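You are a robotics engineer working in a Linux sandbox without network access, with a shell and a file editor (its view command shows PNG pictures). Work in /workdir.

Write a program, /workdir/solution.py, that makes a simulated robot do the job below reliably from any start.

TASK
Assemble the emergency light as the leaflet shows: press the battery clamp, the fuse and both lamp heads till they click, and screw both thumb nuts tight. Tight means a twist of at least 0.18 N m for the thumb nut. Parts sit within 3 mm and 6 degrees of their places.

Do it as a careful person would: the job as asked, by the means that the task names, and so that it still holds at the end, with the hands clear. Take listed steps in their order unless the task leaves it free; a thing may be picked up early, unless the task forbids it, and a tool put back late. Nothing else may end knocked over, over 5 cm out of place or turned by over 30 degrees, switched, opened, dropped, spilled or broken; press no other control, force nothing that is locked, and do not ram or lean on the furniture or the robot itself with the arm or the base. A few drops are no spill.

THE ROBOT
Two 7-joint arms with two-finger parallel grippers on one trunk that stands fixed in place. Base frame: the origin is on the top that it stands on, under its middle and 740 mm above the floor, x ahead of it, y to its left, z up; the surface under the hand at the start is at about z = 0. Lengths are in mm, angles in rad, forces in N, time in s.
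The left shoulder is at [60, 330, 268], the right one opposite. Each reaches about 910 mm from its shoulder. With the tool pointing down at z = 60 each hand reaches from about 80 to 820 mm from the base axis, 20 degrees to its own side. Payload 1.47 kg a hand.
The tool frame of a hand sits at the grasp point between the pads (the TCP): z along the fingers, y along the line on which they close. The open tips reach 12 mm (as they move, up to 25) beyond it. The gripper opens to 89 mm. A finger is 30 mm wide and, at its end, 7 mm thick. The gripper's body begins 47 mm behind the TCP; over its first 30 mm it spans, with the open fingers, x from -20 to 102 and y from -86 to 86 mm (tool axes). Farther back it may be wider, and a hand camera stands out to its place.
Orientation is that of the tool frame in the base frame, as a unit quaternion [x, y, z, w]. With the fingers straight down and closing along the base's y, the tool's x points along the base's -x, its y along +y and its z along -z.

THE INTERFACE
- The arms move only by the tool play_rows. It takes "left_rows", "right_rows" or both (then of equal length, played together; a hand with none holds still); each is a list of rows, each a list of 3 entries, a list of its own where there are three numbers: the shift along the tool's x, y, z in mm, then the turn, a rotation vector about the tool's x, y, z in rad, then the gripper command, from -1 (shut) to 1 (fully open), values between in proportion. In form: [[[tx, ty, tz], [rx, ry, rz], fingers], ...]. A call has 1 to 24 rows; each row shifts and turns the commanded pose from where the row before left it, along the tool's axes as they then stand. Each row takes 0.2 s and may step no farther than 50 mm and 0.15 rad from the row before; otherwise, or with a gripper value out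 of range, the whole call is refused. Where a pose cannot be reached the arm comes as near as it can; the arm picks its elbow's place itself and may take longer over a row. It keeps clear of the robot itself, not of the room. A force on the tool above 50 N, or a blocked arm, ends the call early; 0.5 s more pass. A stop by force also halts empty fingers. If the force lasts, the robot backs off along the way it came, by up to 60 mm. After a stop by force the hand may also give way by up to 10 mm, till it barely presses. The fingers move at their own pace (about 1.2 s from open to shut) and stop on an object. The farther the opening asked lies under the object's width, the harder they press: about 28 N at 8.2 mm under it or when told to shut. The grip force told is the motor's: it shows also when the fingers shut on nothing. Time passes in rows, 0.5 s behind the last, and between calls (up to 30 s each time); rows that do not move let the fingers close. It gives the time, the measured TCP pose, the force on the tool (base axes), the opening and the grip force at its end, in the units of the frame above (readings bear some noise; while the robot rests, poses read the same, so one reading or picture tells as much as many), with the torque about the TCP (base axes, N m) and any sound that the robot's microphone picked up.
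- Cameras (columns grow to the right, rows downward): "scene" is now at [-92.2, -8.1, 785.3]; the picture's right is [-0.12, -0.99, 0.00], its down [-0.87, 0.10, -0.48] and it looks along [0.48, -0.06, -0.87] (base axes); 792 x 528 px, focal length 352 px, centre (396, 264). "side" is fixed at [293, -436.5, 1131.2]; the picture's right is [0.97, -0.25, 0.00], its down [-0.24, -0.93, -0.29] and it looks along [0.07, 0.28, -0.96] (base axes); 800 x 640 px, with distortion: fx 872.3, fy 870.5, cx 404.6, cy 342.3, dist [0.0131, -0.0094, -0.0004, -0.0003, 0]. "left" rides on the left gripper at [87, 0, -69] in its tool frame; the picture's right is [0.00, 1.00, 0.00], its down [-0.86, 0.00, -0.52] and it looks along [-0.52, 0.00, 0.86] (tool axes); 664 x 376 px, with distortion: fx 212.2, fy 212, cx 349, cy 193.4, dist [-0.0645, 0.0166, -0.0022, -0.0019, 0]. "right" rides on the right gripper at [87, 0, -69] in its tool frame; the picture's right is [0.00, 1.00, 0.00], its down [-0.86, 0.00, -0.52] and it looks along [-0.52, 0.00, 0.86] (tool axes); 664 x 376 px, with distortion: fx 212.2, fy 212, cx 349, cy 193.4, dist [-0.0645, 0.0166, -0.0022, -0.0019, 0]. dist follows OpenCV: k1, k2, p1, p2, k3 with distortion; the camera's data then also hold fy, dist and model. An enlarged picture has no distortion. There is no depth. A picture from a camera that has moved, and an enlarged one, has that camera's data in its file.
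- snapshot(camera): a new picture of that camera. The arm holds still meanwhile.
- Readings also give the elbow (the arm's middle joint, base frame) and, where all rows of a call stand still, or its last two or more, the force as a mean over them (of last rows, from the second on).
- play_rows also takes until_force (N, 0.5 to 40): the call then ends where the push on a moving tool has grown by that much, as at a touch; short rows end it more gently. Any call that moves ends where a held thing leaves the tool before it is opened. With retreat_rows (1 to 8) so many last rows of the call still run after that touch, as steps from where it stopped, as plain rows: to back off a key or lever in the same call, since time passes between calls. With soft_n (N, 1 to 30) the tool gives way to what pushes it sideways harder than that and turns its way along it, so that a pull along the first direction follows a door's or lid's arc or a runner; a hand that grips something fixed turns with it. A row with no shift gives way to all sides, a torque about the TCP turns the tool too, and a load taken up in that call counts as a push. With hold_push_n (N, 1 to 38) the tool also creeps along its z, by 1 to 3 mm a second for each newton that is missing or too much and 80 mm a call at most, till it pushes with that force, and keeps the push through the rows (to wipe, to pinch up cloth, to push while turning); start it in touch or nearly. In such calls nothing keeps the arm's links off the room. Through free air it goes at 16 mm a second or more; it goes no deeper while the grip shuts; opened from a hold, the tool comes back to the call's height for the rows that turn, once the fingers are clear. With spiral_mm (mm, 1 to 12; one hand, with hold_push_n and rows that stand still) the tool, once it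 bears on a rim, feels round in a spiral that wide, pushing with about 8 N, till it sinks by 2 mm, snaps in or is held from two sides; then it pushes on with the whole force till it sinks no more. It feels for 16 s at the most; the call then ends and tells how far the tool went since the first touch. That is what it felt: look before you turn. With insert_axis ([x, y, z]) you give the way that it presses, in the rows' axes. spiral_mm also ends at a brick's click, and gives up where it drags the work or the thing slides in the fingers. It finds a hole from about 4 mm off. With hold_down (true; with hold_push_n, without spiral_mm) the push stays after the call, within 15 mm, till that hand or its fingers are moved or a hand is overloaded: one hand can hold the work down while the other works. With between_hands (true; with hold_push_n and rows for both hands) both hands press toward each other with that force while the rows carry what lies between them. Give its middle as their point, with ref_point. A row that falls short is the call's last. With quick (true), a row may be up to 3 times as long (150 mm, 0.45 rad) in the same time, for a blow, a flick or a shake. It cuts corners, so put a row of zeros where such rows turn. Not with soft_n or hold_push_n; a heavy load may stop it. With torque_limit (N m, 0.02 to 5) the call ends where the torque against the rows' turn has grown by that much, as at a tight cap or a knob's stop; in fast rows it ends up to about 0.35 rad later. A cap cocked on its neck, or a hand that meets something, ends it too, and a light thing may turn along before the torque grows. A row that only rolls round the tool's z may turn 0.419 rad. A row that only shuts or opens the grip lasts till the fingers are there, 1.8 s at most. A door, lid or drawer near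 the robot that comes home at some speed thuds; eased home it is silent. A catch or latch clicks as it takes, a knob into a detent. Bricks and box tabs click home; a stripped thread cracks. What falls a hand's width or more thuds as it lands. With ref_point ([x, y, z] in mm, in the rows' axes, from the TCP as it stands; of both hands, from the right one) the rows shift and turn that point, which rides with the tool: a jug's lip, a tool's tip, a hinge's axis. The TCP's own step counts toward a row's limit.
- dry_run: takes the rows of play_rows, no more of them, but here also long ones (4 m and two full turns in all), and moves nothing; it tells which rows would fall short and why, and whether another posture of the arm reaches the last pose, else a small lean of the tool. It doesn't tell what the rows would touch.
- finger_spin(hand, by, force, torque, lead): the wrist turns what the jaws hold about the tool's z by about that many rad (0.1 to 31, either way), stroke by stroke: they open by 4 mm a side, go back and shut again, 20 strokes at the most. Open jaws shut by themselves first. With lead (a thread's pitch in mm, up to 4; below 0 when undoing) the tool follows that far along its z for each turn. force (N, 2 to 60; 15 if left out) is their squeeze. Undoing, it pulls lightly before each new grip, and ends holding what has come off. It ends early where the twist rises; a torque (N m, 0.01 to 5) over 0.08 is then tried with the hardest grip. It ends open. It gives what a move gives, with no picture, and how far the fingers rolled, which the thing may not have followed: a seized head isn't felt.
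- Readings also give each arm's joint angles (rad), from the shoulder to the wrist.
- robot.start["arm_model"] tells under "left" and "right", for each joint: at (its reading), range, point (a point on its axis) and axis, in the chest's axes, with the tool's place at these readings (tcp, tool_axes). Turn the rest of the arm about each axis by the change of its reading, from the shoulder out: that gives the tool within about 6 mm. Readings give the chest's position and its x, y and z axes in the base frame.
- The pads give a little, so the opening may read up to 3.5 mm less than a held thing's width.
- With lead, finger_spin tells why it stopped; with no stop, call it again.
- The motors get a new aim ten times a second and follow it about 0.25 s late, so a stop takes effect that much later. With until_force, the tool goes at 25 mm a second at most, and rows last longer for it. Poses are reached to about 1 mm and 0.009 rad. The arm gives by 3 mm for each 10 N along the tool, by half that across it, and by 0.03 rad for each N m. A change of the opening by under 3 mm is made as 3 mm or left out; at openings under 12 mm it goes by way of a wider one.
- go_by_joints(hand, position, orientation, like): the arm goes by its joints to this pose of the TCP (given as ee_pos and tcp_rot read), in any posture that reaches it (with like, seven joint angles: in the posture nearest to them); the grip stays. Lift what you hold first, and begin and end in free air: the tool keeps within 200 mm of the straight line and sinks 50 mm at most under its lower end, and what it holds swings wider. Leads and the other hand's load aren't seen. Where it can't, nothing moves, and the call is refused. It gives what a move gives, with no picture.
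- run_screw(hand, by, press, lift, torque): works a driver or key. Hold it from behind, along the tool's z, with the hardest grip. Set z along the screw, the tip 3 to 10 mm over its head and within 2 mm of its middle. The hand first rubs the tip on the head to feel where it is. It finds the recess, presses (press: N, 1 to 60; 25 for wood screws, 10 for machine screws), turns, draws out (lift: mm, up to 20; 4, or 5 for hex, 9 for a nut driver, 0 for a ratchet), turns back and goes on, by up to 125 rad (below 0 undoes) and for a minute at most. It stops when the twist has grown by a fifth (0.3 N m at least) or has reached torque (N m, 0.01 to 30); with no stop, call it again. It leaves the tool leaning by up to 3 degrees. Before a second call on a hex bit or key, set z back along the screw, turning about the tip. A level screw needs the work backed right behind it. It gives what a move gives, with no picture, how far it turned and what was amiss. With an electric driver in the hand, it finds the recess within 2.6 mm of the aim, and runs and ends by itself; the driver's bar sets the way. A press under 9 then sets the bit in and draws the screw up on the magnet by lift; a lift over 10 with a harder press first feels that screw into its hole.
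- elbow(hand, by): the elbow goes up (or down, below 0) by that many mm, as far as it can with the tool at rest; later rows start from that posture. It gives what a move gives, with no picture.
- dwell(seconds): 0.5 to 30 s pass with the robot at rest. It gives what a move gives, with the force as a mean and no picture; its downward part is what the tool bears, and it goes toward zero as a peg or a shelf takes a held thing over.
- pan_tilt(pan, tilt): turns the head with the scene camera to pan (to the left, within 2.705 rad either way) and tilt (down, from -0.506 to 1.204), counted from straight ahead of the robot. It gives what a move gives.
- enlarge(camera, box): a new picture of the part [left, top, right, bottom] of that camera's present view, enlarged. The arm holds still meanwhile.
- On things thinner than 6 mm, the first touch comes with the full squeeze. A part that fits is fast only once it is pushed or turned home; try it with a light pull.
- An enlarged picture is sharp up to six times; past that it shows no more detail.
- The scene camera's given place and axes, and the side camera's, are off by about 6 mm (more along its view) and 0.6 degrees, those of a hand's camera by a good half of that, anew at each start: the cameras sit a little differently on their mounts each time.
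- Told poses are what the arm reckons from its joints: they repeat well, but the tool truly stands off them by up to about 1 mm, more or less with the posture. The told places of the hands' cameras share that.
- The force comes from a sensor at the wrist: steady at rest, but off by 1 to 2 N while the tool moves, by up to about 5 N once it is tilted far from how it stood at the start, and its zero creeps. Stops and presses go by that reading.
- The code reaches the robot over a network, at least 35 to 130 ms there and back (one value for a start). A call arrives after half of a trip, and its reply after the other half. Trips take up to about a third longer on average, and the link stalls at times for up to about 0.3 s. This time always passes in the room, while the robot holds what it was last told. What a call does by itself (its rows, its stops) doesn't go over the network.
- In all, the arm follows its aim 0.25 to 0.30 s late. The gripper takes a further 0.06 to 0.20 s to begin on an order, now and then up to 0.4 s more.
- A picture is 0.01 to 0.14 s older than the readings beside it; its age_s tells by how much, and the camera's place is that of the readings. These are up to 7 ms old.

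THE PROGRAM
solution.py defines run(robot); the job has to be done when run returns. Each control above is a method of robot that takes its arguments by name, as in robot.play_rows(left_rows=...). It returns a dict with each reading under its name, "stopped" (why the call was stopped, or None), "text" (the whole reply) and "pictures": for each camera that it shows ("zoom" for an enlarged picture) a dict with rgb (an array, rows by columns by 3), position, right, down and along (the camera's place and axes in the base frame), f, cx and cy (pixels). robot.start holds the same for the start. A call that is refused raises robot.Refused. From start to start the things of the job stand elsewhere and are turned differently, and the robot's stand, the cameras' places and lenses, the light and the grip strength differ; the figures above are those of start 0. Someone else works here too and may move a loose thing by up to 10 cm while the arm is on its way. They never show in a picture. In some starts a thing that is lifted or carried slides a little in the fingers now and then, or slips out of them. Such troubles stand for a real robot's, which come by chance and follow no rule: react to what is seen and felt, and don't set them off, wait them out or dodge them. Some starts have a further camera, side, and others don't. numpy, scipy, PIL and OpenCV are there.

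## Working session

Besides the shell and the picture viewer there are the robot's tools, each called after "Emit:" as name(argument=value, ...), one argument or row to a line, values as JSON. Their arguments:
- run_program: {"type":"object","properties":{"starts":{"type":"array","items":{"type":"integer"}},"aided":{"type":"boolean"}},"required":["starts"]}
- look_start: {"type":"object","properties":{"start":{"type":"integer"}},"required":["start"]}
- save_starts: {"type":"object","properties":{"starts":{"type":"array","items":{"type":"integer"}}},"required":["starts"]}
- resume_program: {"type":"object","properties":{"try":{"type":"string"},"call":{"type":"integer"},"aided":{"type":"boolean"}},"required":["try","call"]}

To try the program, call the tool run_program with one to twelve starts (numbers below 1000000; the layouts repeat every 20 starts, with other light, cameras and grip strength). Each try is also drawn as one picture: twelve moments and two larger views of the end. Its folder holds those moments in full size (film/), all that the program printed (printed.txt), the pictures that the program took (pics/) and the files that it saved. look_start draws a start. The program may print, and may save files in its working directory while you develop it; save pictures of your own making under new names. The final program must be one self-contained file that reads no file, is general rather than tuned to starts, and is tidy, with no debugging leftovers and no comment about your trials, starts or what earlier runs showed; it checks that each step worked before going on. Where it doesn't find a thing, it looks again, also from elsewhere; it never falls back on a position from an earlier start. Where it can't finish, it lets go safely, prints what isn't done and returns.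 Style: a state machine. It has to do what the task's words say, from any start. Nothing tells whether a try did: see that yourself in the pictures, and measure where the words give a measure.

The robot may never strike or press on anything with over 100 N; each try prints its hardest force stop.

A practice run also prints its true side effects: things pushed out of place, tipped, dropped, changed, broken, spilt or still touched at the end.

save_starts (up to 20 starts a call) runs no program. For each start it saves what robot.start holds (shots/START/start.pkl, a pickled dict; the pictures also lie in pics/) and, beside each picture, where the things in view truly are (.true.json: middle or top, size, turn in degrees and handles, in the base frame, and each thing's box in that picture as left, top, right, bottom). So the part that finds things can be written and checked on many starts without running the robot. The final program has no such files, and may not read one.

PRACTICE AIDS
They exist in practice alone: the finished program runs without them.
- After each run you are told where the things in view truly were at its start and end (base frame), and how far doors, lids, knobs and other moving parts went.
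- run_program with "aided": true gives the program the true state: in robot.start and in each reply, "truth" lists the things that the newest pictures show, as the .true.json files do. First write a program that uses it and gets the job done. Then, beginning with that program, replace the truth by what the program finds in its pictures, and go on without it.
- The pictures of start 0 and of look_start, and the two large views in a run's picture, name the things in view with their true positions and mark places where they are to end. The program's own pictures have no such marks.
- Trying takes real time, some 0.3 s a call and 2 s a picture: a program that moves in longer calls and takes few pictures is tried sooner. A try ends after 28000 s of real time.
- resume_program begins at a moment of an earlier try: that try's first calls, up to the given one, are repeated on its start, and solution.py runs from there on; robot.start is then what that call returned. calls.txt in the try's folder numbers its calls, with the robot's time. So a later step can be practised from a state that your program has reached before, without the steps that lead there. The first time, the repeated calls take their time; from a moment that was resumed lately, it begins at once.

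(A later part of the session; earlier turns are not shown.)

```bash
cd /workdir; ls runs; ls runs/006_start0 | head -80 | tr '\n' ' '; echo; sed -n '1,400p' runs/006_start0/printed.txt | cut -c1-220 | awk 'NR>0' | grep -v '/press ' | head -190
```

```text
002_start2
003_start6
004_start0
005_start6
006_start0
006_start6
calls.txt d001_spot-housing.jpg d001_spot-housing.pkl d002_calibrate_camera-battery.jpg d002_calibrate_camera-battery.pkl d003_calibrate_camera-battery.jpg d003_calibrate_camera-battery.pkl d004_calibrate_camera-battery.jpg d004_calibrate_camera-battery.pkl d005_calibrate_camera-battery.jpg d005_calibrate_camera-battery.pkl d006_calibrate_camera-battery.jpg d006_calibrate_camera-battery.pkl d007_calibrate_camera-battery.jpg d007_calibrate_camera-battery.pkl d008_calibrate_camera-battery.jpg d008_calibrate_camera-battery.pkl d009_calibrate_camera-battery.jpg d009_calibrate_camera-battery.pkl d010_calibrate_camera-battery.jpg d010_calibrate_camera-battery.pkl d011_calibrate_camera-battery.jpg d011_calibrate_camera-battery.pkl d012_spot-battery.jpg d012_spot-battery.pkl d013_sight_part-battery.jpg d013_sight_part-battery.pkl d014_sight_part-battery.jpg d014_sight_part-battery.pkl d015_sight_held-battery.jpg d015_sight_held-battery.pkl d016_sight_held-battery.jpg d016_sight_held-battery.pkl d017_sight_housing-battery.jpg d017_sight_housing-battery.pkl d018_sight_housing-battery.jpg d018_sight_housing-battery.pkl d019_sight_held-battery.jpg d019_sight_held-battery.pkl d020_sight_held-battery.jpg d020_sight_held-battery.pkl d021_sight_housing-battery.jpg d021_sight_housing-battery.pkl d022_sight_housing-battery.jpg d022_sight_housing-battery.pkl d023_sight_housing-battery.jpg d023_sight_housing-battery.pkl d024_sight_housing-battery.jpg d024_sight_housing-battery.pkl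 d025_genexpr-battery.jpg d025_genexpr-battery.pkl d026_genexpr-battery.jpg d026_genexpr-battery.pkl d027_genexpr-battery.jpg d027_genexpr-battery.pkl d028_spot-battery-clamp.jpg d028_spot-battery-clamp.pkl d029_sight_part-battery-clamp.jpg d029_sight_part-battery-clamp.pkl d030_sight_part-battery-clamp.jpg d030_sight_part-battery-clamp.pkl d031_sight_held-battery-clamp.jpg d031_sight_held-battery-clamp.pkl d032_sight_held-battery-clamp.jpg d032_sight_held-battery-clamp.pkl d033_sight_housing-battery-clamp.jpg d033_sight_housing-battery-clamp.pkl d034_sight_housing-battery-clamp.jpg d034_sight_housing-battery-clamp.pkl d035_sight_held-battery-clamp.jpg d035_sight_held-battery-clamp.pkl d036_sight_housing-battery-clamp.jpg d036_sight_housing-battery-clamp.pkl d037_sight_housing-battery-clamp.jpg d037_sight_housing-battery-clamp.pkl d038_sight_held-battery-clamp.jpg d038_sight_held-battery-clamp.pkl d039_sight_housing-battery-clamp.jpg d039_sight_housing-battery-clamp.pkl d040_sight_housing-battery-clamp.jpg 
== find_housing battery #0
   #1 t5 r go_by_joints/park p[299.9, -439.9, 300.2] F[-0.2, -0.4, 0.0] gap 88.8/0.0 
   #2 t8 l go_by_joints/park p[299.9, 440.3, 300.0] F[-0.5, 0.5, -0.6] gap 88.8/0.1 
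  spot housing [(0.7, [456.0, 46.0, 0.0], -1.53), (0.48, [338.0, 270.0, 0.0], 0.03), (0.41, [454.0, 76.0, 0.0], 1.6)] d001 3.5s
== calibrate_camera battery #3
   #4 t16 l go_by_joints/calibrate_camera p[456.2, 45.9, 149.5] F[-0.1, 0.0, -0.1] gap 88.8/0.1 
  locate/calibrate_camera d [-2.21, 0.78, -0.13] r[0.003, 0.003, -0.038] at [453.7, 46.8, -0.1] share 0.98 n422 d002 0.7s
   #6 t20 l rows/move p[453.7, 46.8, 149.8] F[0.2, 0.2, -0.2] gap 88.8/0.2 
  locate/calibrate_camera d [-0.73, -1.66, -0.04] r[0.001, -0.001, 0.0] at [453.0, 45.1, -0.0] share 0.95 n700 d003 0.4s
   #8 t25 l rows/move p[453.7, 46.6, 149.7] F[-0.5, -0.1, -0.3] gap 88.8/0.1 
  locate/calibrate_camera d [-2.53, -0.53, 0.19] r[-0.002, 0.003, 0.001] at [451.1, 46.1, 0.2] share 0.95 n447 d004 0.6s
   #10 t27 l rows/move p[455.3, -13.3, 129.6] F[-0.1, 0.5, -0.4] gap 88.8/0.1 
  locate/calibrate_camera d [-2.37, -0.58, -0.04] r[-0.002, 0.002, 0.0] at [451.3, 46.0, -0.2] share 0.98 n431 d005 0.6s
   #12 t30 l rows/move p[451.0, 116.9, 180.4] F[-0.2, 0.3, -0.3] gap 88.8/0.0 
  locate/calibrate_camera d [-2.51, -0.71, 0.03] r[-0.001, 0.0, 0.001] at [451.3, 45.9, 0.1] share 0.95 n463 d006 0.6s
  calibrate [-1.46, -0.03, 0.16] r[-0.002, 0.001, -0.0] [452.51, 46.45, 0.01] r[-0.0, 0.001, -1.571] 0.993
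== calibrate_camera battery #13
   #14 t33 l go_by_joints/park p[299.0, 440.3, 300.4] F[0.1, -0.1, -0.3] gap 88.8/0.0 
   #15 t38 r go_by_joints/calibrate_camera p[452.5, 46.1, 150.0] F[0.2, -0.5, 0.1] gap 88.8/0.0 
  locate/calibrate_camera d [2.18, -2.38, -0.91] r[0.0, 0.003, -0.012] at [454.6, 44.1, -0.9] share 0.96 n445 d007 0.7s
   #17 t43 r rows/move p[454.4, 44.6, 149.9] F[0.3, -0.2, 0.0] gap 88.8/0.0 
  locate/calibrate_camera d [0.02, 1.74, -0.92] r[-0.002, 0.005, -0.0] at [454.6, 45.8, -0.9] share 0.94 n701 d008 0.4s
   #19 t48 r rows/move p[454.3, 44.0, 149.7] F[0.3, -0.2, -0.2] gap 88.8/0.1 
  locate/calibrate_camera d [-1.96, 1.81, -1.1] r[-0.0, 0.002, -0.001] at [452.6, 45.9, -1.1] share 0.95 n420 d009 0.5s
   #21 t50 r rows/move p[454.9, 103.9, 130.0] F[0.2, -0.5, 0.0] gap 88.8/0.0 
  locate/calibrate_camera d [-2.34, 2.05, -1.19] r[-0.0, -0.0, -0.0] at [452.3, 46.1, -1.2] share 0.92 n469 d010 0.4s
   #23 t53 r rows/move p[454.7, -25.4, 180.3] F[0.1, -0.2, -0.3] gap 88.8/0.1 
  locate/calibrate_camera d [-1.24, 2.23, -0.91] r[-0.0, -0.0, 0.0] at [453.4, 46.3, -0.9] share 0.97 n397 d011 0.4s
  calibrate [0.98, 1.24, -0.39] r[-0.0, 0.001, -0.008] [453.65, 45.05, -0.01] r[-0.002, 0.002, -1.576] 0.989
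== find battery #24
   #25 t56 r go_by_joints/next_view p[359.6, -350.9, 300.6] F[0.4, -0.5, 0.1] gap 88.8/0.1 
  spot battery [(0.51, [316.0, -317.0, 4.0], 1.5), (0.29, [331.0, -197.0, 4.0], 3.07), (0.28, [340.0, -217.0, 4.0], 1.5)] d012 0.5s
== pick battery #26
   #27 t58 r go_by_joints/pick p[316.4, -317.3, 151.5] F[0.0, -0.2, 0.0] gap 88.8/0.0 
   #28 t59 r rows/set_gap p[315.9, -316.7, 151.7] F[-0.1, -0.3, -0.2] gap 37.6/0.0 
  locate/sight_part d [-0.41, 0.5, 0.06] r[-0.002, 0.001, -0.019] at [316.5, -316.6, 4.1] share 1.00 n209 d013 0.4s
   #30 t61 r rows/move p[316.4, -316.8, 151.5] F[0.0, -0.5, 0.0] gap 37.6/0.1 
   #31 t65 r rows/move{'until_force': 5} p[316.3, -316.8, 82.1] F[0.2, 0.0, 0.1] gap 37.6/0.1 
  locate/sight_part d [0.52, 0.2, -0.19] r[-0.003, 0.002, -0.0] at [316.5, -317.0, 3.8] share 0.91 n209 d014 0.2s
   #33 t67 r rows/move p[316.2, -316.7, 78.7] F[0.2, -0.1, 0.1] gap 37.6/0.0 
   #34 t70 r rows/move{'until_force': 5} p[316.2, -317.1, 50.8] F[-0.1, -0.2, 0.0] gap 37.6/0.0 
   #35 t71 r rows/set_gap p[316.4, -317.1, 50.9] F[0.3, -0.1, 0.4] gap 23.9/28.1 
== carry battery #35
   #36 t73 r rows/move p[315.9, -317.0, 74.7] F[0.1, -0.3, -1.7] gap 23.9/27.8 
   #37 t75 r rows/move p[316.1, -317.4, 151.3] F[0.2, -0.2, -1.4] gap 23.9/27.8 
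   #38 t78 r go_by_joints/carry p[454.9, 83.3, 152.1] F[0.4, 0.0, -1.8] gap 23.9/27.8 
  fit/sight_held d [-0.01, 0.37, 0.24] r[-0.001, -0.002, 0.001] at [454.2, 82.8, 105.3] share 0.73 n186 d015 0.0s
  locate/sight_held d [-0.04, 0.37, 0.28] r[-0.001, -0.003, 0.001] at [454.2, 82.9, 105.3] share 0.74 n186 d016 0.3s
  locate/sight_housing d [-0.07, 0.19, -0.09] r[-0.0, -0.0, 0.001] at [453.9, 45.1, -0.1] share 0.71 n269 d017 0.1s
  fit/sight_housing d [0.0, -0.0, -0.02] r[-0.0, -0.0, -0.0] at [453.9, 45.1, -0.1] share 0.71 n269 d018 0.0s
   #41 t80 r rows/move p[453.3, 84.9, 151.4] F[0.1, -0.5, -1.6] gap 23.9/27.7 
== insert battery #41
   #42 t85 r rows/move{'until_force': 5} p[454.2, 85.1, 79.0] F[0.1, 0.2, -1.6] gap 23.9/27.8 
  fit/sight_held d [0.02, 0.12, 0.01] r[0.003, -0.0, -0.0] at [453.7, 84.4, 32.0] share 0.61 n178 d019 0.0s
  locate/sight_held d [1.27, 0.01, -0.98] r[-0.002, -0.014, 0.001] at [453.4, 82.8, 31.0] share 0.77 n178 d020 0.2s
  locate/sight_housing d [0.1, 0.04, -0.15] r[0.0, -0.0, -0.0] at [453.9, 45.0, -0.1] share 0.86 n217 d021 0.1s
  fit/sight_housing d [0.01, 0.0, -0.03] r[0.0, -0.0, 0.0] at [453.9, 45.0, -0.2] share 0.86 n217 d022 0.0s
   #44 t87 r rows/move p[453.9, 86.5, 73.1] F[0.2, 0.1, -1.6] gap 23.9/27.3 
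   #45 t90 r rows/press{'until_force': 3} p[454.2, 85.2, 64.8] F[0.3, -1.0, -1.3] gap 23.9/27.7 stopped in row 11 (right hand): TOUCH
   #65 t107 r rows/set_gap p[455.6, 84.8, 53.3] F[0.4, -0.2, -0.1] gap 33.2/0.1 
== check battery #65
   #66 t109 r rows/move p[455.6, 85.1, 77.3] F[0.2, 0.0, 0.1] gap 33.2/0.0 
   #67 t110 r rows/move p[455.2, 84.7, 85.1] F[0.5, 0.1, -0.3] gap 33.2/0.0 
   #69 t112 r rows/move p[454.9, 84.3, 109.1] F[0.2, -0.3, 0.0] gap 33.2/0.0 
   #70 t114 r rows/move p[455.3, 84.9, 150.5] F[0.5, -0.1, -0.2] gap 33.2/0.1 
  locate/sight_housing d [-0.17, -0.12, -0.07] r[-0.0, -0.0, -0.001] at [453.8, 45.2, -0.1] share 0.86 n348 d023 0.2s
  fit/sight_housing d [0.01, -0.0, -0.01] r[-0.0, -0.0, 0.0] at [453.8, 45.2, -0.1] share 0.86 n348 d024 0.0s
  fit/<genexpr> d [-0.51, -0.46, 0.61] r[-0.001, 0.008, -0.0] at [453.5, 85.7, 6.5] share 0.47 n351 d025 0.1s
  fit/<genexpr> d [-0.21, 1.03, 0.38] r[0.004, 0.005, -0.02] at [455.0, 85.4, 6.3] share 0.54 n347 d026 0.0s
  fit/<genexpr> d [-1.26, -0.43, 1.25] r[0.002, 0.015, 0.001] at [453.5, 86.4, 7.2] share 0.47 n348 d027 0.0s
The battery is in place.
== find battery clamp #71
   #72 t116 r rows/move p[455.3, 84.8, 150.1] F[0.2, -0.2, 0.0] gap 33.2/0.1 
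   #73 t118 r go_by_joints/next_view p[360.0, -350.7, 299.8] F[0.3, 0.0, -0.3] gap 33.2/0.0 
  spot battery clamp [(0.81, [309.0, -394.0, 4.0], 1.45), (0.31, [266.0, -437.0, 4.0], 2.91), (0.31, [321.0, -433.0, 4.0], 1.58)] d028 0.4s
== pick battery clamp #74
   #75 t120 r go_by_joints/pick p[308.6, -393.6, 142.5] F[0.3, 0.0, -0.3] gap 33.2/0.0 
   #76 t121 r rows/set_gap p[308.6, -393.5, 142.4] F[0.4, -0.1, 0.0] gap 46.4/0.1 
  locate/sight_part d [-1.06, 0.63, 0.35] r[-0.002, 0.001, 0.027] at [309.7, -393.0, 4.4] share 0.82 n188 d029 0.3s
   #78 t123 r rows/move p[309.5, -392.7, 142.0] F[0.3, 0.1, 0.2] gap 46.4/0.1 
   #79 t127 r rows/move{'until_force': 5} p[309.3, -392.9, 69.2] F[0.3, -0.2, 0.2] gap 46.4/0.0 
  locate/sight_part d [0.27, 0.18, 0.44] r[-0.003, 0.001, 0.0] at [309.8, -393.2, 4.4] share 0.93 n184 d030 0.3s
   #81 t129 r rows/move p[309.7, -393.1, 65.5] F[0.2, 0.0, -0.2] gap 46.4/0.1 
   #82 t132 r rows/move{'until_force': 5} p[309.6, -393.1, 39.9] F[0.3, -0.3, 0.3] gap 46.4/0.1 
   #83 t133 r rows/set_gap p[309.4, -393.0, 40.4] F[0.2, 0.1, 0.3] gap 32.8/27.8 
== carry battery clamp #83
   #84 t135 r rows/move p[309.6, -393.1, 64.1] F[0.2, -0.2, 0.0] gap 32.8/28.3 
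   #85 t137 r rows/move p[309.9, -392.7, 141.0] F[0.1, 0.0, -0.1] gap 32.8/28.2 
   #86 t140 r go_by_joints/carry p[454.9, 84.1, 141.4] F[0.1, 0.1, 0.0] gap 32.8/28.1 
  fit/sight_held d [0.02, 0.38, 0.4] r[-0.002, 0.005, -0.001] at [454.5, 83.3, 105.2] share 0.81 n165 d031 0.0s
  locate/sight_held d [0.69, 0.43, -0.12] r[-0.002, 0.036, 0.001] at [454.5, 83.3, 104.7] share 0.88 n167 d032 0.3s
  locate/sight_housing d [0.11, 0.02, -0.03] r[-0.0, 0.0, 0.0] at [453.8, 45.0, -0.0] share 0.91 n516 d033 0.2s
  fit/sight_housing d [-0.04, 0.01, -0.01] r[0.0, -0.0, 0.0] at [453.8, 45.1, -0.0] share 0.91 n287 d034 0.0s
   #89 t143 r rows/move p[453.8, 85.4, 141.3] F[0.2, 0.0, 0.0] gap 32.8/27.6 
== insert battery clamp #89
   #90 t146 r rows/move{'until_force': 5} p[453.3, 85.0, 96.3] F[0.5, -0.4, 0.2] gap 32.8/27.9 
  fit/sight_held d [0.06, 0.17, -0.08] r[-0.002, -0.002, 0.0] at [452.9, 84.1, 60.2] share 0.95 n165 d035 0.0s
  locate/sight_housing d [0.16, -0.04, -0.0] r[-0.0, 0.0, 0.001] at [453.8, 44.9, -0.0] share 0.87 n408 d036 0.2s
  fit/sight_housing d [-0.06, -0.03, -0.01] r[0.0, -0.0, -0.0] at [453.7, 45.0, -0.0] share 0.90 n219 d037 0.0s
   #92 t148 r rows/move p[453.7, 85.2, 89.6] F[0.1, -0.4, 0.0] gap 32.8/27.6 
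   #93 t150 r rows/press{'until_force': 3} p[453.8, 85.3, 85.4] F[0.0, 0.1, 0.4] gap 32.8/28.0 stopped in row 8 (right hand): TOUCH
Trouble in insert: the battery clamp stops 26.2 mm short
== back_off battery clamp #113
== carry battery clamp #113
   #114 t170 r rows/move p[454.5, 84.8, 108.6] F[0.3, -0.3, -0.4] gap 33.2/28.0 
   #115 t172 r rows/move p[454.3, 84.8, 141.9] F[0.3, -0.3, -0.2] gap 33.2/28.0 
   #116 t173 r go_by_joints/carry p[453.1, 85.1, 140.8] F[0.6, -0.5, 0.0] gap 33.2/27.4 
  fit/sight_held d [0.11, 0.05, 0.47] r[0.005, -0.003, -0.001] at [452.9, 84.1, 105.1] share 0.94 n165 d038 0.0s
  locate/sight_housing d [-0.09, 0.05, -0.01] r[0.0, 0.0, -0.001] at [453.8, 45.1, -0.0] share 0.89 n516 d039 0.2s
  fit/sight_housing d [-0.04, 0.01, -0.01] r[-0.0, -0.0, 0.0] at [453.8, 45.1, -0.0] share 0.91 n287 d040 0.0s
   #119 t174 r rows/move p[453.4, 85.8, 140.8] F[0.4, -0.4, 0.0] gap 33.2/28.0 
== insert battery clamp #119
   #120 t177 r rows/move{'until_force': 5} p[453.0, 85.6, 95.4] F[0.2, -0.3, 0.1] gap 33.2/27.9 
  fit/sight_held d [-0.01, 0.02, 0.07] r[0.003, -0.007, 0.001] at [453.0, 84.6, 59.7] share 0.89 n164 d041 0.0s
  locate/sight_housing d [0.06, 0.06, -0.05] r[0.0, -0.0, -0.0] at [453.8, 45.1, -0.1] share 0.89 n393 d042 0.2s
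  fit/sight_housing d [-0.05, 0.02, -0.02] r[0.0, -0.0, 0.0] at [453.9, 45.1, -0.1] share 0.92 n209 d043 0.0s
   #122 t180 r rows/move p[453.1, 85.2, 88.8] F[0.4, -0.4, 0.1] gap 33.2/27.8 
   #123 t185 r rows/press{'until_force': 3} p[453.6, 85.7, 64.4] F[0.5, -0.3, -0.1] gap 33.2/28.8 
   #124 t188 r rows/press{'until_force': 3} p[453.9, 85.6, 58.5] F[0.9, -0.6, 0.8] gap 33.2/27.8 stopped in row 10 (right hand): TOUCH
   #139 t201 r rows/set_gap p[453.9, 85.1, 56.0] F[0.3, 0.0, -0.1] gap 42.0/0.0 
== check battery clamp #139
   #140 t203 r rows/move p[454.1, 84.8, 80.6] F[0.4, -0.4, -0.3] gap 42.0/0.1 
   #141 t204 r rows/move p[454.4, 84.7, 86.6] F[0.3, -0.4, -0.1] gap 42.0/0.1 
   #143 t207 r rows/move p[454.4, 85.2, 111.0] F[0.4, -0.5, -0.1] gap 42.0/0.1 
   #144 t208 r rows/move p[454.4, 84.8, 151.4] F[0.5, -0.3, -0.3] gap 42.0/0.1 
  locate/sight_housing d [0.15, -0.31, -0.01] r[0.0, 0.0, 0.0] at [453.6, 45.0, -0.0] share 0.92 n490 d044 0.2s
  fit/sight_housing d [-0.02, 0.0, -0.01] r[-0.0, -0.0, 0.0] at [453.6, 45.0, -0.0] share 0.94 n312 d045 0.0s
  fit/<genexpr> d [0.34, -0.0, 0.0] r[-0.002, -0.0, 0.004] at [453.8, 84.6, 21.6] share 0.94 n238 d046 0.1s
  fit/<genexpr> d [0.35, -0.0, 0.0] r[-0.002, -0.001, 0.004] at [453.8, 84.6, 21.6] share 0.94 n238 d047 0.0s
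  fit/<genexpr> d [0.35, -0.01, 0.0] r[-0.002, -0.001, 0.003] at [453.8, 84.6, 21.6] share 0.94 n238 d048 0.0s
The battery clamp is in place.
== find charger board #145
   #146 t211 r go_by_joints/next_view p[359.5, -350.0, 299.9] F[0.1, -0.4, -0.1] gap 42.0/0.1 
  spot charger board [(0.57, [324.0, -227.0, 4.0], -1.64), (0.2, [298.0, -225.0, 4.0], 1.5), (0.19, [347.0, -229.0, 4.0], -1.71)] d049 1.3s
== pick charger board #147
   #148 t214 r go_by_joints/pick p[336.1, -228.0, 143.8] F[0.0, -1.0, 0.3] gap 42.0/0.1 
   #149 t215 r rows/set_gap p[336.1, -227.9, 144.0] F[0.0, -0.7, 0.1] gap 33.2/0.1 
  locate/sight_part d [-0.05, 0.14, 0.08] r[-0.003, -0.002, -0.019] at [324.1, -227.0, 4.1] share 0.92 n400 d050 0.5s
   #151 t217 r rows/move p[336.1, -227.9, 144.0] F[0.0, -0.8, 0.3] gap 33.2/0.1 
   #152 t222 r rows/move{'until_force': 5} p[336.1, -227.7, 66.8] F[0.5, -0.3, 0.2] gap 33.2/0.1 
  locate/sight_part d [0.04, 0.2, 0.07] r[-0.002, 0.001, -0.002] at [324.2, -227.0, 4.1] share 0.97 n345 d051 0.2s
   #154 t224 r rows/move p[336.2, -227.7, 62.5] F[0.6, -0.2, 0.2] gap 33.2/0.1 
   #155 t226 r rows/move{'until_force': 5} p[336.5, -228.1, 42.7] F[0.2, -0.3, 0.1] gap 33.2/0.1 
   #156 t227 r rows/set_gap p[336.6, -228.1, 42.8] F[0.3, -0.6, 0.2] gap 20.8/28.2 
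== carry charger board #156
   #157 t229 r rows/move p[336.0, -228.2, 66.5] F[0.7, -0.5, -0.5] gap 20.8/27.3 
   #158 t231 r rows/move p[336.2, -228.1, 143.7] F[0.4, -0.5, -0.7] gap 20.8/27.8 
   #159 t233 r go_by_joints/carry p[465.2, 3.4, 143.8] F[0.2, -0.5, -0.6] gap 20.8/28.2 
  fit/sight_held d [0.08, 0.22, 0.12] r[0.002, -0.005, 0.001] at [452.6, 2.7, 104.9] share 0.75 n265 d052 0.0s
  locate/sight_held d [0.02, 0.22, 0.19] r[0.002, -0.011, 0.0] at [452.6, 2.6, 104.9] share 0.75 n265 d053 0.4s
  locate/sight_housing d [-0.16, 0.07, -0.02] r[-0.0, 0.0, 0.0] at [453.6, 45.1, -0.0] share 0.79 n304 d054 0.2s
  fit/sight_housing d [-0.06, -0.0, -0.0] r[-0.0, -0.0, 0.0] at [453.6, 45.2, -0.0] share 0.93 n233 d055 0.0s
   #162 t236 r rows/move p[465.3, 4.5, 143.3] F[0.3, -0.4, -0.6] gap 20.8/27.4 
== insert charger board #162
   #163 t241 r rows/move{'until_force': 5} p[465.4, 4.1, 69.6] F[0.4, -0.4, -0.5] gap 20.8/28.1 
  fit/sight_held d [-0.08, 0.05, 0.03] r[-0.0, -0.003, 0.002] at [452.8, 3.7, 30.7] share 0.85 n265 d056 0.0s
  locate/sight_housing d [0.22, 0.21, -0.03] r[0.0, -0.0, -0.001] at [453.9, 45.0, -0.0] share 0.83 n283 d057 0.2s
  fit/sight_housing d [-0.01, -0.0, -0.01] r[0.0, -0.0, -0.0] at [453.9, 45.0, -0.1] share 0.89 n200 d058 0.0s
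   #165 t243 r rows/move p[465.4, 4.3, 62.4] F[0.3, -0.4, -0.7] gap 20.8/28.1 
   #166 t246 r rows/press{'until_force': 3} p[465.7, 4.4, 50.6] F[0.6, 0.0, -0.1] gap 20.8/28.0 stopped in row 14 (right hand): TOUCH
   #176 t256 r rows/set_gap p[466.0, 4.1, 50.3] F[0.4, -0.2, 0.2] gap 29.2/0.2 
== check charger board #176
   #177 t258 r rows/move p[465.5, 5.0, 74.4] F[0.2, -0.4, 0.1] gap 29.2/0.1 
   #178 t259 r rows/move p[465.5, 5.0, 74.2] F[0.3, -0.3, 0.0] gap 29.2/0.1 
   #180 t261 r rows/move p[465.9, 4.4, 99.0] F[0.4, -0.2, 0.0] gap 29.2/0.0 
   #181 t263 r rows/move p[465.8, 4.6, 140.0] F[0.4, -0.1, 0.0] gap 29.2/0.0 
  locate/sight_housing d [-0.09, 0.02, 0.1] r[0.0, -0.0, -0.0] at [453.9, 45.1, 0.1] share 0.92 n452 d059 0.1s
  fit/sight_housing d [-0.02, -0.0, 0.02] r[-0.0, -0.0, 0.0] at [453.9, 45.1, 0.1] share 0.95 n341 d060 0.0s
  fit/<genexpr> d [-0.34, -0.13, 0.04] r[-0.001, -0.007, 0.001] at [453.6, 4.4, 12.2] share 0.84 n730 d061 0.1s
  fit/<genexpr> d [-0.34, -0.13, 0.04] r[-0.001, -0.007, 0.001] at [453.6, 4.4, 12.2] share 0.84 n730 d062 0.0s
  fit/<genexpr> d [-0.34, -0.13, 0.04] r[-0.001, -0.007, 0.001] at [453.6, 4.4, 12.2] share 0.84 n730 d063 0.0s
The charger board is in place.
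== find fuse #182
   #183 t265 r rows/move p[465.4, 4.3, 150.2] F[0.4, -0.5, 0.1] gap 29.2/0.0 
   #184 t267 r go_by_joints/next_view p[359.8, -350.0, 300.1] F[0.2, -0.1, 0.1] gap 29.2/0.3 
  spot fuse [(0.7, [237.0, -355.0, 4.0], 1.4), (0.49, [284.0, -176.0, 4.0], 0.0), (0.48, [261.0, -174.0, 4.0], 3.0)] d064 0.2s
== pick fuse #185
   #186 t269 r go_by_joints/pick p[235.0, -365.6, 139.6] F[0.3, -0.3, 0.2] gap 29.2/0.1 
   #187 t270 r rows/set_gap p[235.2, -365.7, 139.8] F[0.1, -0.3, 0.1] gap 18.1/0.0 
  locate/sight_part d [0.26, 0.9, 0.05] r[-0.0, 0.001, 0.083] at [237.8, -355.4, 4.1] share 0.94 n74 d065 0.1s
   #189 t272 r rows/move p[236.8, -365.8, 139.9] F[0.3, -0.5, 0.0] gap 18.1/0.0 
   #190 t276 r rows/move{'until_force': 5} p[237.5, -365.8, 58.9] F[0.4, -0.1, 0.2] gap 18.1/0.0 
  locate/sight_part d [-1.3, 0.27, 0.01] r[-0.0, 0.0, 0.004] at [238.2, -354.1, 4.0] share 0.50 n74 d066 0.2s
Trouble in pick: the fuse is not where it was seen
== back_off fuse #191
   #192 t278 r rows/set_gap p[237.4, -365.8, 58.9] F[0.3, -0.3, 0.4] gap 26.0/0.1 
   #193 t280 r rows/move p[237.0, -366.3, 82.8] F[0.0, -0.3, -0.1] gap 26.0/0.0 
   #194 t282 r rows/move p[236.6, -366.1, 149.2] F[0.1, -0.3, -0.1] gap 26.0/0.0 
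== find fuse #194
   #195 t285 r go_by_joints/next_view p[380.2, -80.8, 299.9] F[0.3, -0.5, 0.1] gap 26.0/0.0 
```

```bash
cd /workdir; grep -n 'heard' runs/006_start*/printed.txt | cut -c1-250; awk '/== insert charger board/{f=1} f' runs/006_start6/printed.txt | cut -c1-200 | head -70
```

```text
runs/006_start0/printed.txt:171:   #137 t198 r rows/press p[454.2, 84.9, 56.5] F[2.4, 2.2, 23.1] gap 32.8/27.6 heard: snap
runs/006_start6/printed.txt:164:   #127 t201 r rows/press p[507.2, 118.6, 57.6] F[0.6, 1.0, 25.1] gap 32.6/27.9 heard: snap
runs/006_start6/printed.txt:267:   #203 t311 r rows/press p[486.5, 37.7, 52.0] F[-14.1, -15.8, 24.1] gap 5.1/26.7 heard: snap
== insert charger board #152
   #153 t245 r rows/move{'until_force': 5} p[512.9, 37.4, 68.6] F[0.0, 0.0, -0.6] gap 20.7/28.1 
  fit/sight_held d [0.15, -0.15, -0.35] r[0.0, -0.006, 0.002] at [501.3, 38.6, 29.6] share 0.89 n273 d055 0.0s
  locate/sight_housing d [0.13, 0.15, -0.15] r[-0.0, 0.0, -0.0] at [504.7, 79.4, -0.1] share 0.83 n290 d056 0.2s
  fit/sight_housing d [0.04, -0.01, -0.02] r[-0.0, 0.0, 0.0] at [504.7, 79.3, -0.2] share 0.94 n207 d057 0.0s
   #155 t247 r rows/move p[513.0, 37.5, 62.4] F[-0.3, 0.0, -0.7] gap 20.7/27.6 
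   #156 t251 r rows/press{'until_force': 3} p[513.4, 37.1, 50.8] F[-0.4, 0.0, 0.8] gap 20.7/27.6 stopped in row 14 (right hand): TOUCH
   #157 t251 r rows/press p[513.4, 37.1, 50.7] F[0.0, -0.2, 2.2] gap 20.7/27.8 
   #158 t252 r rows/press p[513.3, 37.1, 50.8] F[0.3, 0.7, 5.0] gap 20.7/27.4 
   #159 t253 r rows/press p[513.3, 37.0, 50.9] F[1.1, 0.6, 6.0] gap 20.7/27.8 
   #160 t254 r rows/press p[513.3, 37.1, 50.7] F[0.6, 1.2, 8.3] gap 20.7/27.9 
   #161 t255 r rows/press p[513.2, 37.1, 50.6] F[1.4, 1.1, 9.3] gap 20.7/28.0 
   #162 t256 r rows/press p[513.2, 37.2, 50.5] F[0.2, 0.4, 10.9] gap 20.7/28.1 
   #163 t257 r rows/press p[513.1, 37.1, 50.4] F[-1.2, 0.1, 14.3] gap 20.7/27.8 
   #164 t257 r rows/press p[513.1, 37.1, 50.4] F[-2.4, -1.0, 16.4] gap 20.7/28.2 
   #165 t259 r rows/press p[513.3, 37.2, 50.6] F[0.3, -0.2, 1.0] gap 20.7/28.0 
   #166 t260 r rows/set_gap p[513.3, 37.2, 50.5] F[-0.2, 0.1, -0.1] gap 29.2/0.2 
== check charger board #166
   #167 t262 r rows/move p[512.9, 37.4, 75.0] F[-0.1, 0.2, 0.1] gap 29.2/0.0 
   #168 t263 r rows/move p[512.8, 37.4, 74.8] F[-0.1, 0.1, -0.1] gap 29.2/0.0 
   #170 t266 r rows/move p[513.5, 37.6, 98.7] F[0.1, 0.1, 0.2] gap 29.2/0.1 
   #171 t267 r rows/move p[513.2, 36.9, 139.8] F[-0.1, -0.2, 0.1] gap 29.2/0.0 
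  locate/sight_housing d [-0.24, -0.11, -0.09] r[-0.0, 0.0, 0.0] at [504.6, 79.6, -0.1] share 0.91 n464 d058 0.2s
  fit/sight_housing d [-0.06, -0.0, -0.01] r[-0.0, 0.0, 0.0] at [504.6, 79.6, -0.1] share 0.97 n343 d059 0.0s
  fit/<genexpr> d [-0.26, 0.04, 0.32] r[0.004, 0.009, -0.002] at [501.4, 39.0, 12.2] share 0.75 n744 d060 0.1s
  fit/<genexpr> d [-0.25, 0.04, 0.32] r[0.004, 0.009, -0.001] at [501.4, 39.0, 12.2] share 0.75 n744 d061 0.1s
  fit/<genexpr> d [-0.27, 0.04, 0.32] r[0.004, 0.009, -0.002] at [501.4, 39.0, 12.2] share 0.78 n744 d062 0.1s
The charger board is in place.
== find fuse #172
   #173 t270 r rows/move p[513.2, 37.4, 150.4] F[-0.1, -0.1, 0.1] gap 29.2/0.0 
   #174 t272 r go_by_joints/next_view p[360.0, -350.2, 300.0] F[0.0, 0.0, 0.5] gap 29.2/0.0 
  spot fuse [(0.72, [309.0, -300.0, 4.0], 1.6), (0.45, [277.0, -321.0, 4.0], 1.6), (0.45, [276.0, -183.0, 4.0], 1.6)] d063 0.3s
== pick fuse #175
   #176 t274 r go_by_joints/pick p[309.7, -300.0, 139.3] F[-0.2, -0.1, 0.1] gap 29.2/0.0 
   #177 t275 r rows/set_gap p[308.8, -299.9, 139.2] F[0.1, 0.3, 0.2] gap 18.0/0.1 
  locate/sight_part d [-0.32, 1.19, 0.02] r[-0.005, 0.0, -0.037] at [310.1, -299.6, 4.0] share 1.00 n123 d064 0.2s
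   #179 t277 r rows/move p[309.7, -299.9, 139.1] F[-0.2, 0.1, 0.3] gap 18.0/0.0 
   #180 t281 r rows/move{'until_force': 5} p[310.1, -299.7, 58.8] F[0.0, 0.0, 0.3] gap 18.0/0.0 
  locate/sight_part d [0.44, 0.13, 0.02] r[-0.001, -0.0, 0.009] at [310.2, -300.1, 4.0] share 0.88 n123 d065 0.2s
   #182 t283 r rows/move p[309.3, -299.7, 54.6] F[-0.3, 0.2, 0.2] gap 18.0/0.0 
   #183 t285 r rows/move{'until_force': 5} p[310.3, -300.0, 38.8] F[-0.1, 0.1, 0.2] gap 18.0/0.0 
   #184 t287 r rows/set_gap p[310.3, -300.0, 38.8] F[-0.2, 0.0, 0.2] gap 5.1/26.4 
== carry fuse #184
   #185 t289 r rows/move p[310.3, -300.1, 62.2] F[-0.1, 0.0, 0.2] gap 5.1/26.3 
   #186 t291 r rows/move p[310.4, -300.2, 139.3] F[-0.3, -0.2, -0.1] gap 5.1/26.9 
   #187 t293 r go_by_joints/carry p[485.8, 40.9, 139.3] F[-0.3, 0.0, -0.1] gap 5.1/26.5 
  fit/sight_held d [-0.07, 0.07, 0.03] r[-0.002, 0.001, -0.0] at [486.3, 40.5, 104.6] share 0.48 n141 d066 0.0s
  locate/sight_held d [-2.16, 0.19, 2.43] r[-0.002, -0.01, 0.0] at [486.6, 42.4, 107.0] share 0.82 n90 d067 0.4s
  locate/sight_housing d [0.02, -0.11, -0.15] r[-0.0, 0.0, -0.001] at [504.5, 79.6, -0.1] share 0.82 n666 d068 0.2s
  fit/sight_housing d [0.22, 0.01, 0.0] r[-0.0, 0.0, 0.0] at [504.5, 79.4, -0.1] share 0.97 n227 d069 0.0s
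   #190 t295 r rows/move p[485.1, 37.8, 137.0] F[-0.1, 0.1, 0.1] gap 5.1/26.4 
== insert fuse #190
   #191 t299 r rows/move{'until_force': 5} p[485.0, 38.2, 67.6] F[-0.4, -0.1, 0.3] gap 5.1/26.4 
  fit/sight_held d [-0.07, -0.37, -0.44] r[-0.0, 0.0, 0.002] at [485.5, 40.3, 34.6] share 0.18 n89 d070 0.0s
  locate/sight_held d [2.18, 0.3, 14.69] r[-0.001, -0.112, -0.002] at [485.8, 36.2, 49.6] share 0.64 n91 d071 0.2s
  locate/sight_housing d [-0.1, 0.15, -0.27] r[-0.0, 0.0, -0.001] at [504.7, 79.5, -0.3] share 0.74 n411 d072 0.1s
  fit/sight_housing d [0.33, 0.0, -0.01] r[-0.0, 0.0, 0.0] at [504.7, 79.1, -0.3] share 0.98 n128 d073 0.0s
   #193 t302 r rows/move p[485.9, 36.5, 55.3] F[-9.9, -13.0, 20.7] gap 5.1/26.2 
   #194 t304 r rows/press{'until_force': 3} p[485.7, 36.4, 55.1] F[-0.4, -0.3, 0.3] gap 5.1/26.7 stopped in row 3 (right hand): TOUCH
   #195 t304 r rows/press p[485.9, 36.5, 55.1] F[-3.7, -3.5, 4.0] gap 5.1/26.6 
   #196 t305 r rows/press p[486.1, 36.6, 55.1] F[-7.9, -7.2, 9.2] gap 5.1/25.9 
   #197 t306 r rows/press p[486.4, 36.9, 55.1] F[-11.6, -12.4, 15.3] gap 5.1/26.5 
   #198 t307 r rows/press p[486.4, 36.9, 55.1] F[-12.5, -13.3, 17.5] gap 5.1/26.3 
   #199 t308 r rows/press p[486.4, 36.8, 55.0] F[-13.7, -14.0, 19.2] gap 5.1/26.7 
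   #200 t309 r rows/press p[486.4, 36.8, 55.0] F[-13.4, -14.7, 22.0] gap 5.1/27.2 
   #201 t310 r rows/press p[486.5, 36.9, 54.9] F[-14.4, -15.5, 24.0] gap 5.1/26.5 
   #202 t310 r rows/press p[485.9, 36.6, 54.5] F[-4.9, -6.9, 19.3] gap 5.1/26.6 
   #203 t311 r rows/press p[486.5, 37.7, 52.0] F[-14.1, -15.8, 24.1] gap 5.1/26.7 heard: snap
   #204 t313 r rows/press p[485.8, 36.7, 52.2] F[-2.3, 1.7, 1.4] gap 5.1/26.9 
Trouble in insert: the fuse stops 16.7 mm short
```

```bash
cd /workdir; awk '/#92 /{f=1} /== check battery clamp/{f=0} f' runs/006_start0/printed.txt | grep press | cut -c1-170; cat dev/lib.py dev/sheet.py
```

```text
   #93 t150 r rows/press{'until_force': 3} p[453.8, 85.3, 85.4] F[0.0, 0.1, 0.4] gap 32.8/28.0 stopped in row 8 (right hand): TOUCH
   #94 t151 r rows/press p[453.9, 85.4, 85.4] F[-0.4, -0.7, 2.2] gap 32.8/28.0 
   #95 t152 r rows/press p[453.6, 85.1, 85.4] F[0.6, 0.9, 3.6] gap 32.8/28.3 
   #96 t153 r rows/press p[453.4, 85.0, 85.4] F[1.6, 0.7, 4.7] gap 32.8/27.8 
   #97 t154 r rows/press p[453.3, 85.0, 85.3] F[0.5, -0.4, 8.0] gap 32.8/27.9 
   #98 t154 r rows/press p[453.3, 85.0, 85.3] F[-0.1, -1.0, 9.7] gap 32.8/28.2 
   #99 t155 r rows/press p[453.6, 85.0, 85.2] F[-0.5, -0.6, 12.2] gap 32.8/28.7 
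   #100 t156 r rows/press p[453.6, 85.0, 85.2] F[0.0, -0.9, 13.5] gap 32.8/28.2 
   #101 t157 r rows/press p[453.5, 85.0, 85.2] F[-0.2, -0.5, 15.9] gap 32.8/28.0 
   #102 t158 r rows/press p[453.7, 85.0, 85.1] F[-0.7, -1.0, 17.5] gap 32.8/28.0 
   #103 t159 r rows/press p[453.6, 85.0, 85.1] F[0.1, -0.6, 19.5] gap 32.8/27.7 
   #104 t160 r rows/press p[453.5, 85.0, 84.9] F[0.5, -1.0, 20.9] gap 32.8/28.2 
   #105 t160 r rows/press p[453.3, 85.0, 84.9] F[0.4, -0.3, 21.8] gap 32.8/28.0 
   #106 t161 r rows/press p[453.5, 85.1, 84.7] F[-0.5, -1.4, 24.8] gap 32.8/27.8 
   #107 t162 r rows/press p[453.7, 85.1, 84.6] F[-0.5, -0.7, 25.9] gap 32.8/28.5 
   #108 t163 r rows/press p[453.7, 85.0, 84.5] F[0.7, 0.5, 26.2] gap 32.8/28.2 
   #109 t164 r rows/press p[453.9, 85.0, 84.3] F[0.6, 0.2, 27.7] gap 33.2/27.7 
   #110 t164 r rows/press p[454.1, 85.0, 84.1] F[1.2, -0.6, 28.6] gap 33.2/27.9 
   #111 t165 r rows/press p[454.3, 85.0, 84.1] F[1.6, -0.3, 28.6] gap 33.2/27.8 
   #112 t166 r rows/press p[454.3, 85.1, 83.9] F[1.6, -1.0, 30.2] gap 33.2/28.2 
   #113 t168 r rows/press p[454.5, 84.4, 84.0] F[0.1, -0.3, 0.1] gap 33.2/27.8 
   #123 t185 r rows/press{'until_force': 3} p[453.6, 85.7, 64.4] F[0.5, -0.3, -0.1] gap 33.2/28.8 
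   #124 t188 r rows/press{'until_force': 3} p[453.9, 85.6, 58.5] F[0.9, -0.6, 0.8] gap 33.2/27.8 stopped in row 10 (right hand): TOUCH
   #125 t188 r rows/press p[453.8, 85.7, 58.5] F[2.2, -0.7, 2.1] gap 33.2/27.6 
   #126 t189 r rows/press p[453.7, 85.5, 58.4] F[2.2, -0.7, 4.9] gap 33.2/27.4 
   #127 t190 r rows/press p[453.7, 85.4, 58.4] F[2.1, 0.1, 6.3] gap 33.2/27.7 
   #128 t191 r rows/press p[453.6, 85.3, 58.4] F[2.3, -0.7, 8.9] gap 33.2/27.9 
   #129 t192 r rows/press p[453.7, 85.4, 58.3] F[2.7, 0.6, 9.4] gap 33.2/28.3 
   #130 t193 r rows/press p[453.9, 85.4, 58.3] F[0.0, -1.4, 14.0] gap 33.2/28.2 
   #131 t194 r rows/press p[453.8, 85.4, 58.3] F[0.8, -0.4, 14.6] gap 33.2/27.6 
   #132 t194 r rows/press p[453.9, 85.5, 58.2] F[-0.1, -1.3, 17.8] gap 33.2/27.5 
   #133 t195 r rows/press p[454.0, 85.5, 58.2] F[0.0, -0.7, 19.0] gap 33.2/27.7 
   #134 t196 r rows/press p[454.2, 85.4, 58.1] F[-1.0, -0.4, 21.7] gap 32.8/27.8 
   #135 t197 r rows/press p[454.3, 85.4, 58.1] F[-0.6, -1.1, 22.9] gap 32.8/28.3 
   #136 t198 r rows/press p[454.3, 85.2, 58.0] F[-0.7, -0.3, 24.2] gap 32.8/28.0 
   #137 t198 r rows/press p[454.2, 84.9, 56.5] F[2.4, 2.2, 23.1] gap 32.8/27.6 heard: snap
   #138 t200 r rows/press p[454.3, 85.2, 56.5] F[3.7, -0.3, 0.3] gap 32.8/27.4 
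import glob,os,json,pickle
from PIL import Image
_root=os.path.dirname(os.path.dirname(os.path.abspath(__file__)))
for _f in sorted(glob.glob(_root+'/src/p*.py')):
    exec(compile(open(_f).read(),_f,'exec'))
def loadpic(path):
    c=json.load(open(path.replace('.png','.json')))
    c['rgb']=np.array(Image.open(path).convert('RGB')); return c
def sheet(ims,cols,path):
    h=max(i.shape[0] for i in ims); w=max(i.shape[1] for i in ims)
    rows=(len(ims)+cols-1)//cols
    W=np.zeros((rows*h,cols*w,3),np.uint8)
    for k,i in enumerate(ims): W[(k//cols)*h:(k//cols)*h+i.shape[0],(k%cols)*w:(k%cols)*w+i.shape[1]]=i
    Image.fromarray(W).save(path)
def overlay(v,items,reach=4,gamma=0.75):
    im=(255*(v.rgb/255.)**gamma).astype(np.uint8).copy()
    for sh,T in items:
        e=v.edges(sh,T); d,s=v.find_edges(e.uv,e.normal,reach)
        for u,dd,ss in zip(e.uv,d,s):
            col=(0,255,0) if (abs(dd)<1.5 and ss>2.5) else (255,0,255)
            cv2.circle(im,(int(u[0]*16),int(u[1]*16)),14,col,-1,cv2.LINE_AA,4)
    return im
def dview(run,tag):
    """View behind a dump of a run, with the poses drawn in it."""
    f=glob.glob('%s/%s/%s*.pkl'%(_root,run,tag))[0]; m=pickle.load(open(f,'rb'))
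    j=np.array(Image.open(f[:-4]+'.jpg').convert('L').resize((83,47)),float); best=None
    for p in sorted(glob.glob('%s/%s/pics/*_zoom.json'%(_root,run))):
        c=json.load(open(p))
        if np.abs(np.array(c['position'])-m['told'][:3,3]).max()<0.11 and np.abs(np.array(c['along'])-m['told'][:3,2]).max()<1e-3:
            v=View(loadpic(p[:-5]+'.png')); g=np.array(Image.fromarray((255*(v.rgb/255.)**.75).astype(np.uint8)).convert('L').resize((83,47)),float)
            d=np.abs(g-j).mean()
            if best is None or d<best[0]: best=(d,v)
    v=best[1]; v.T=m['T']; v.tool=m['tool']; return v,m['items']
import sys,glob
from PIL import Image
out=sys.argv[1]; cols=int(sys.argv[2]); files=sys.argv[3:]
ims=[Image.open(f).convert('RGB') for f in files]
w,h=664,376
if cols>2: w,h=1600//cols,int(1600//cols*376/664)
S=Image.new('RGB',(w*cols,h*((len(ims)+cols-1)//cols)))
for i,im in enumerate(ims): S.paste(im.resize((w,h),Image.LANCZOS),((i%cols)*w,(i//cols)*h))
S.save(out)
```

```bash
cd /workdir; R=runs/006_start6; python3 dev/sheet.py tmp/s.png 2 $R/d064*.jpg $R/d065*.jpg $R/d066*.jpg $R/d067*.jpg $R/d070*.jpg $R/d071*.jpg $R/d073*.jpg runs/006_start0/d066*.jpg
```

```text
(no output)
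```

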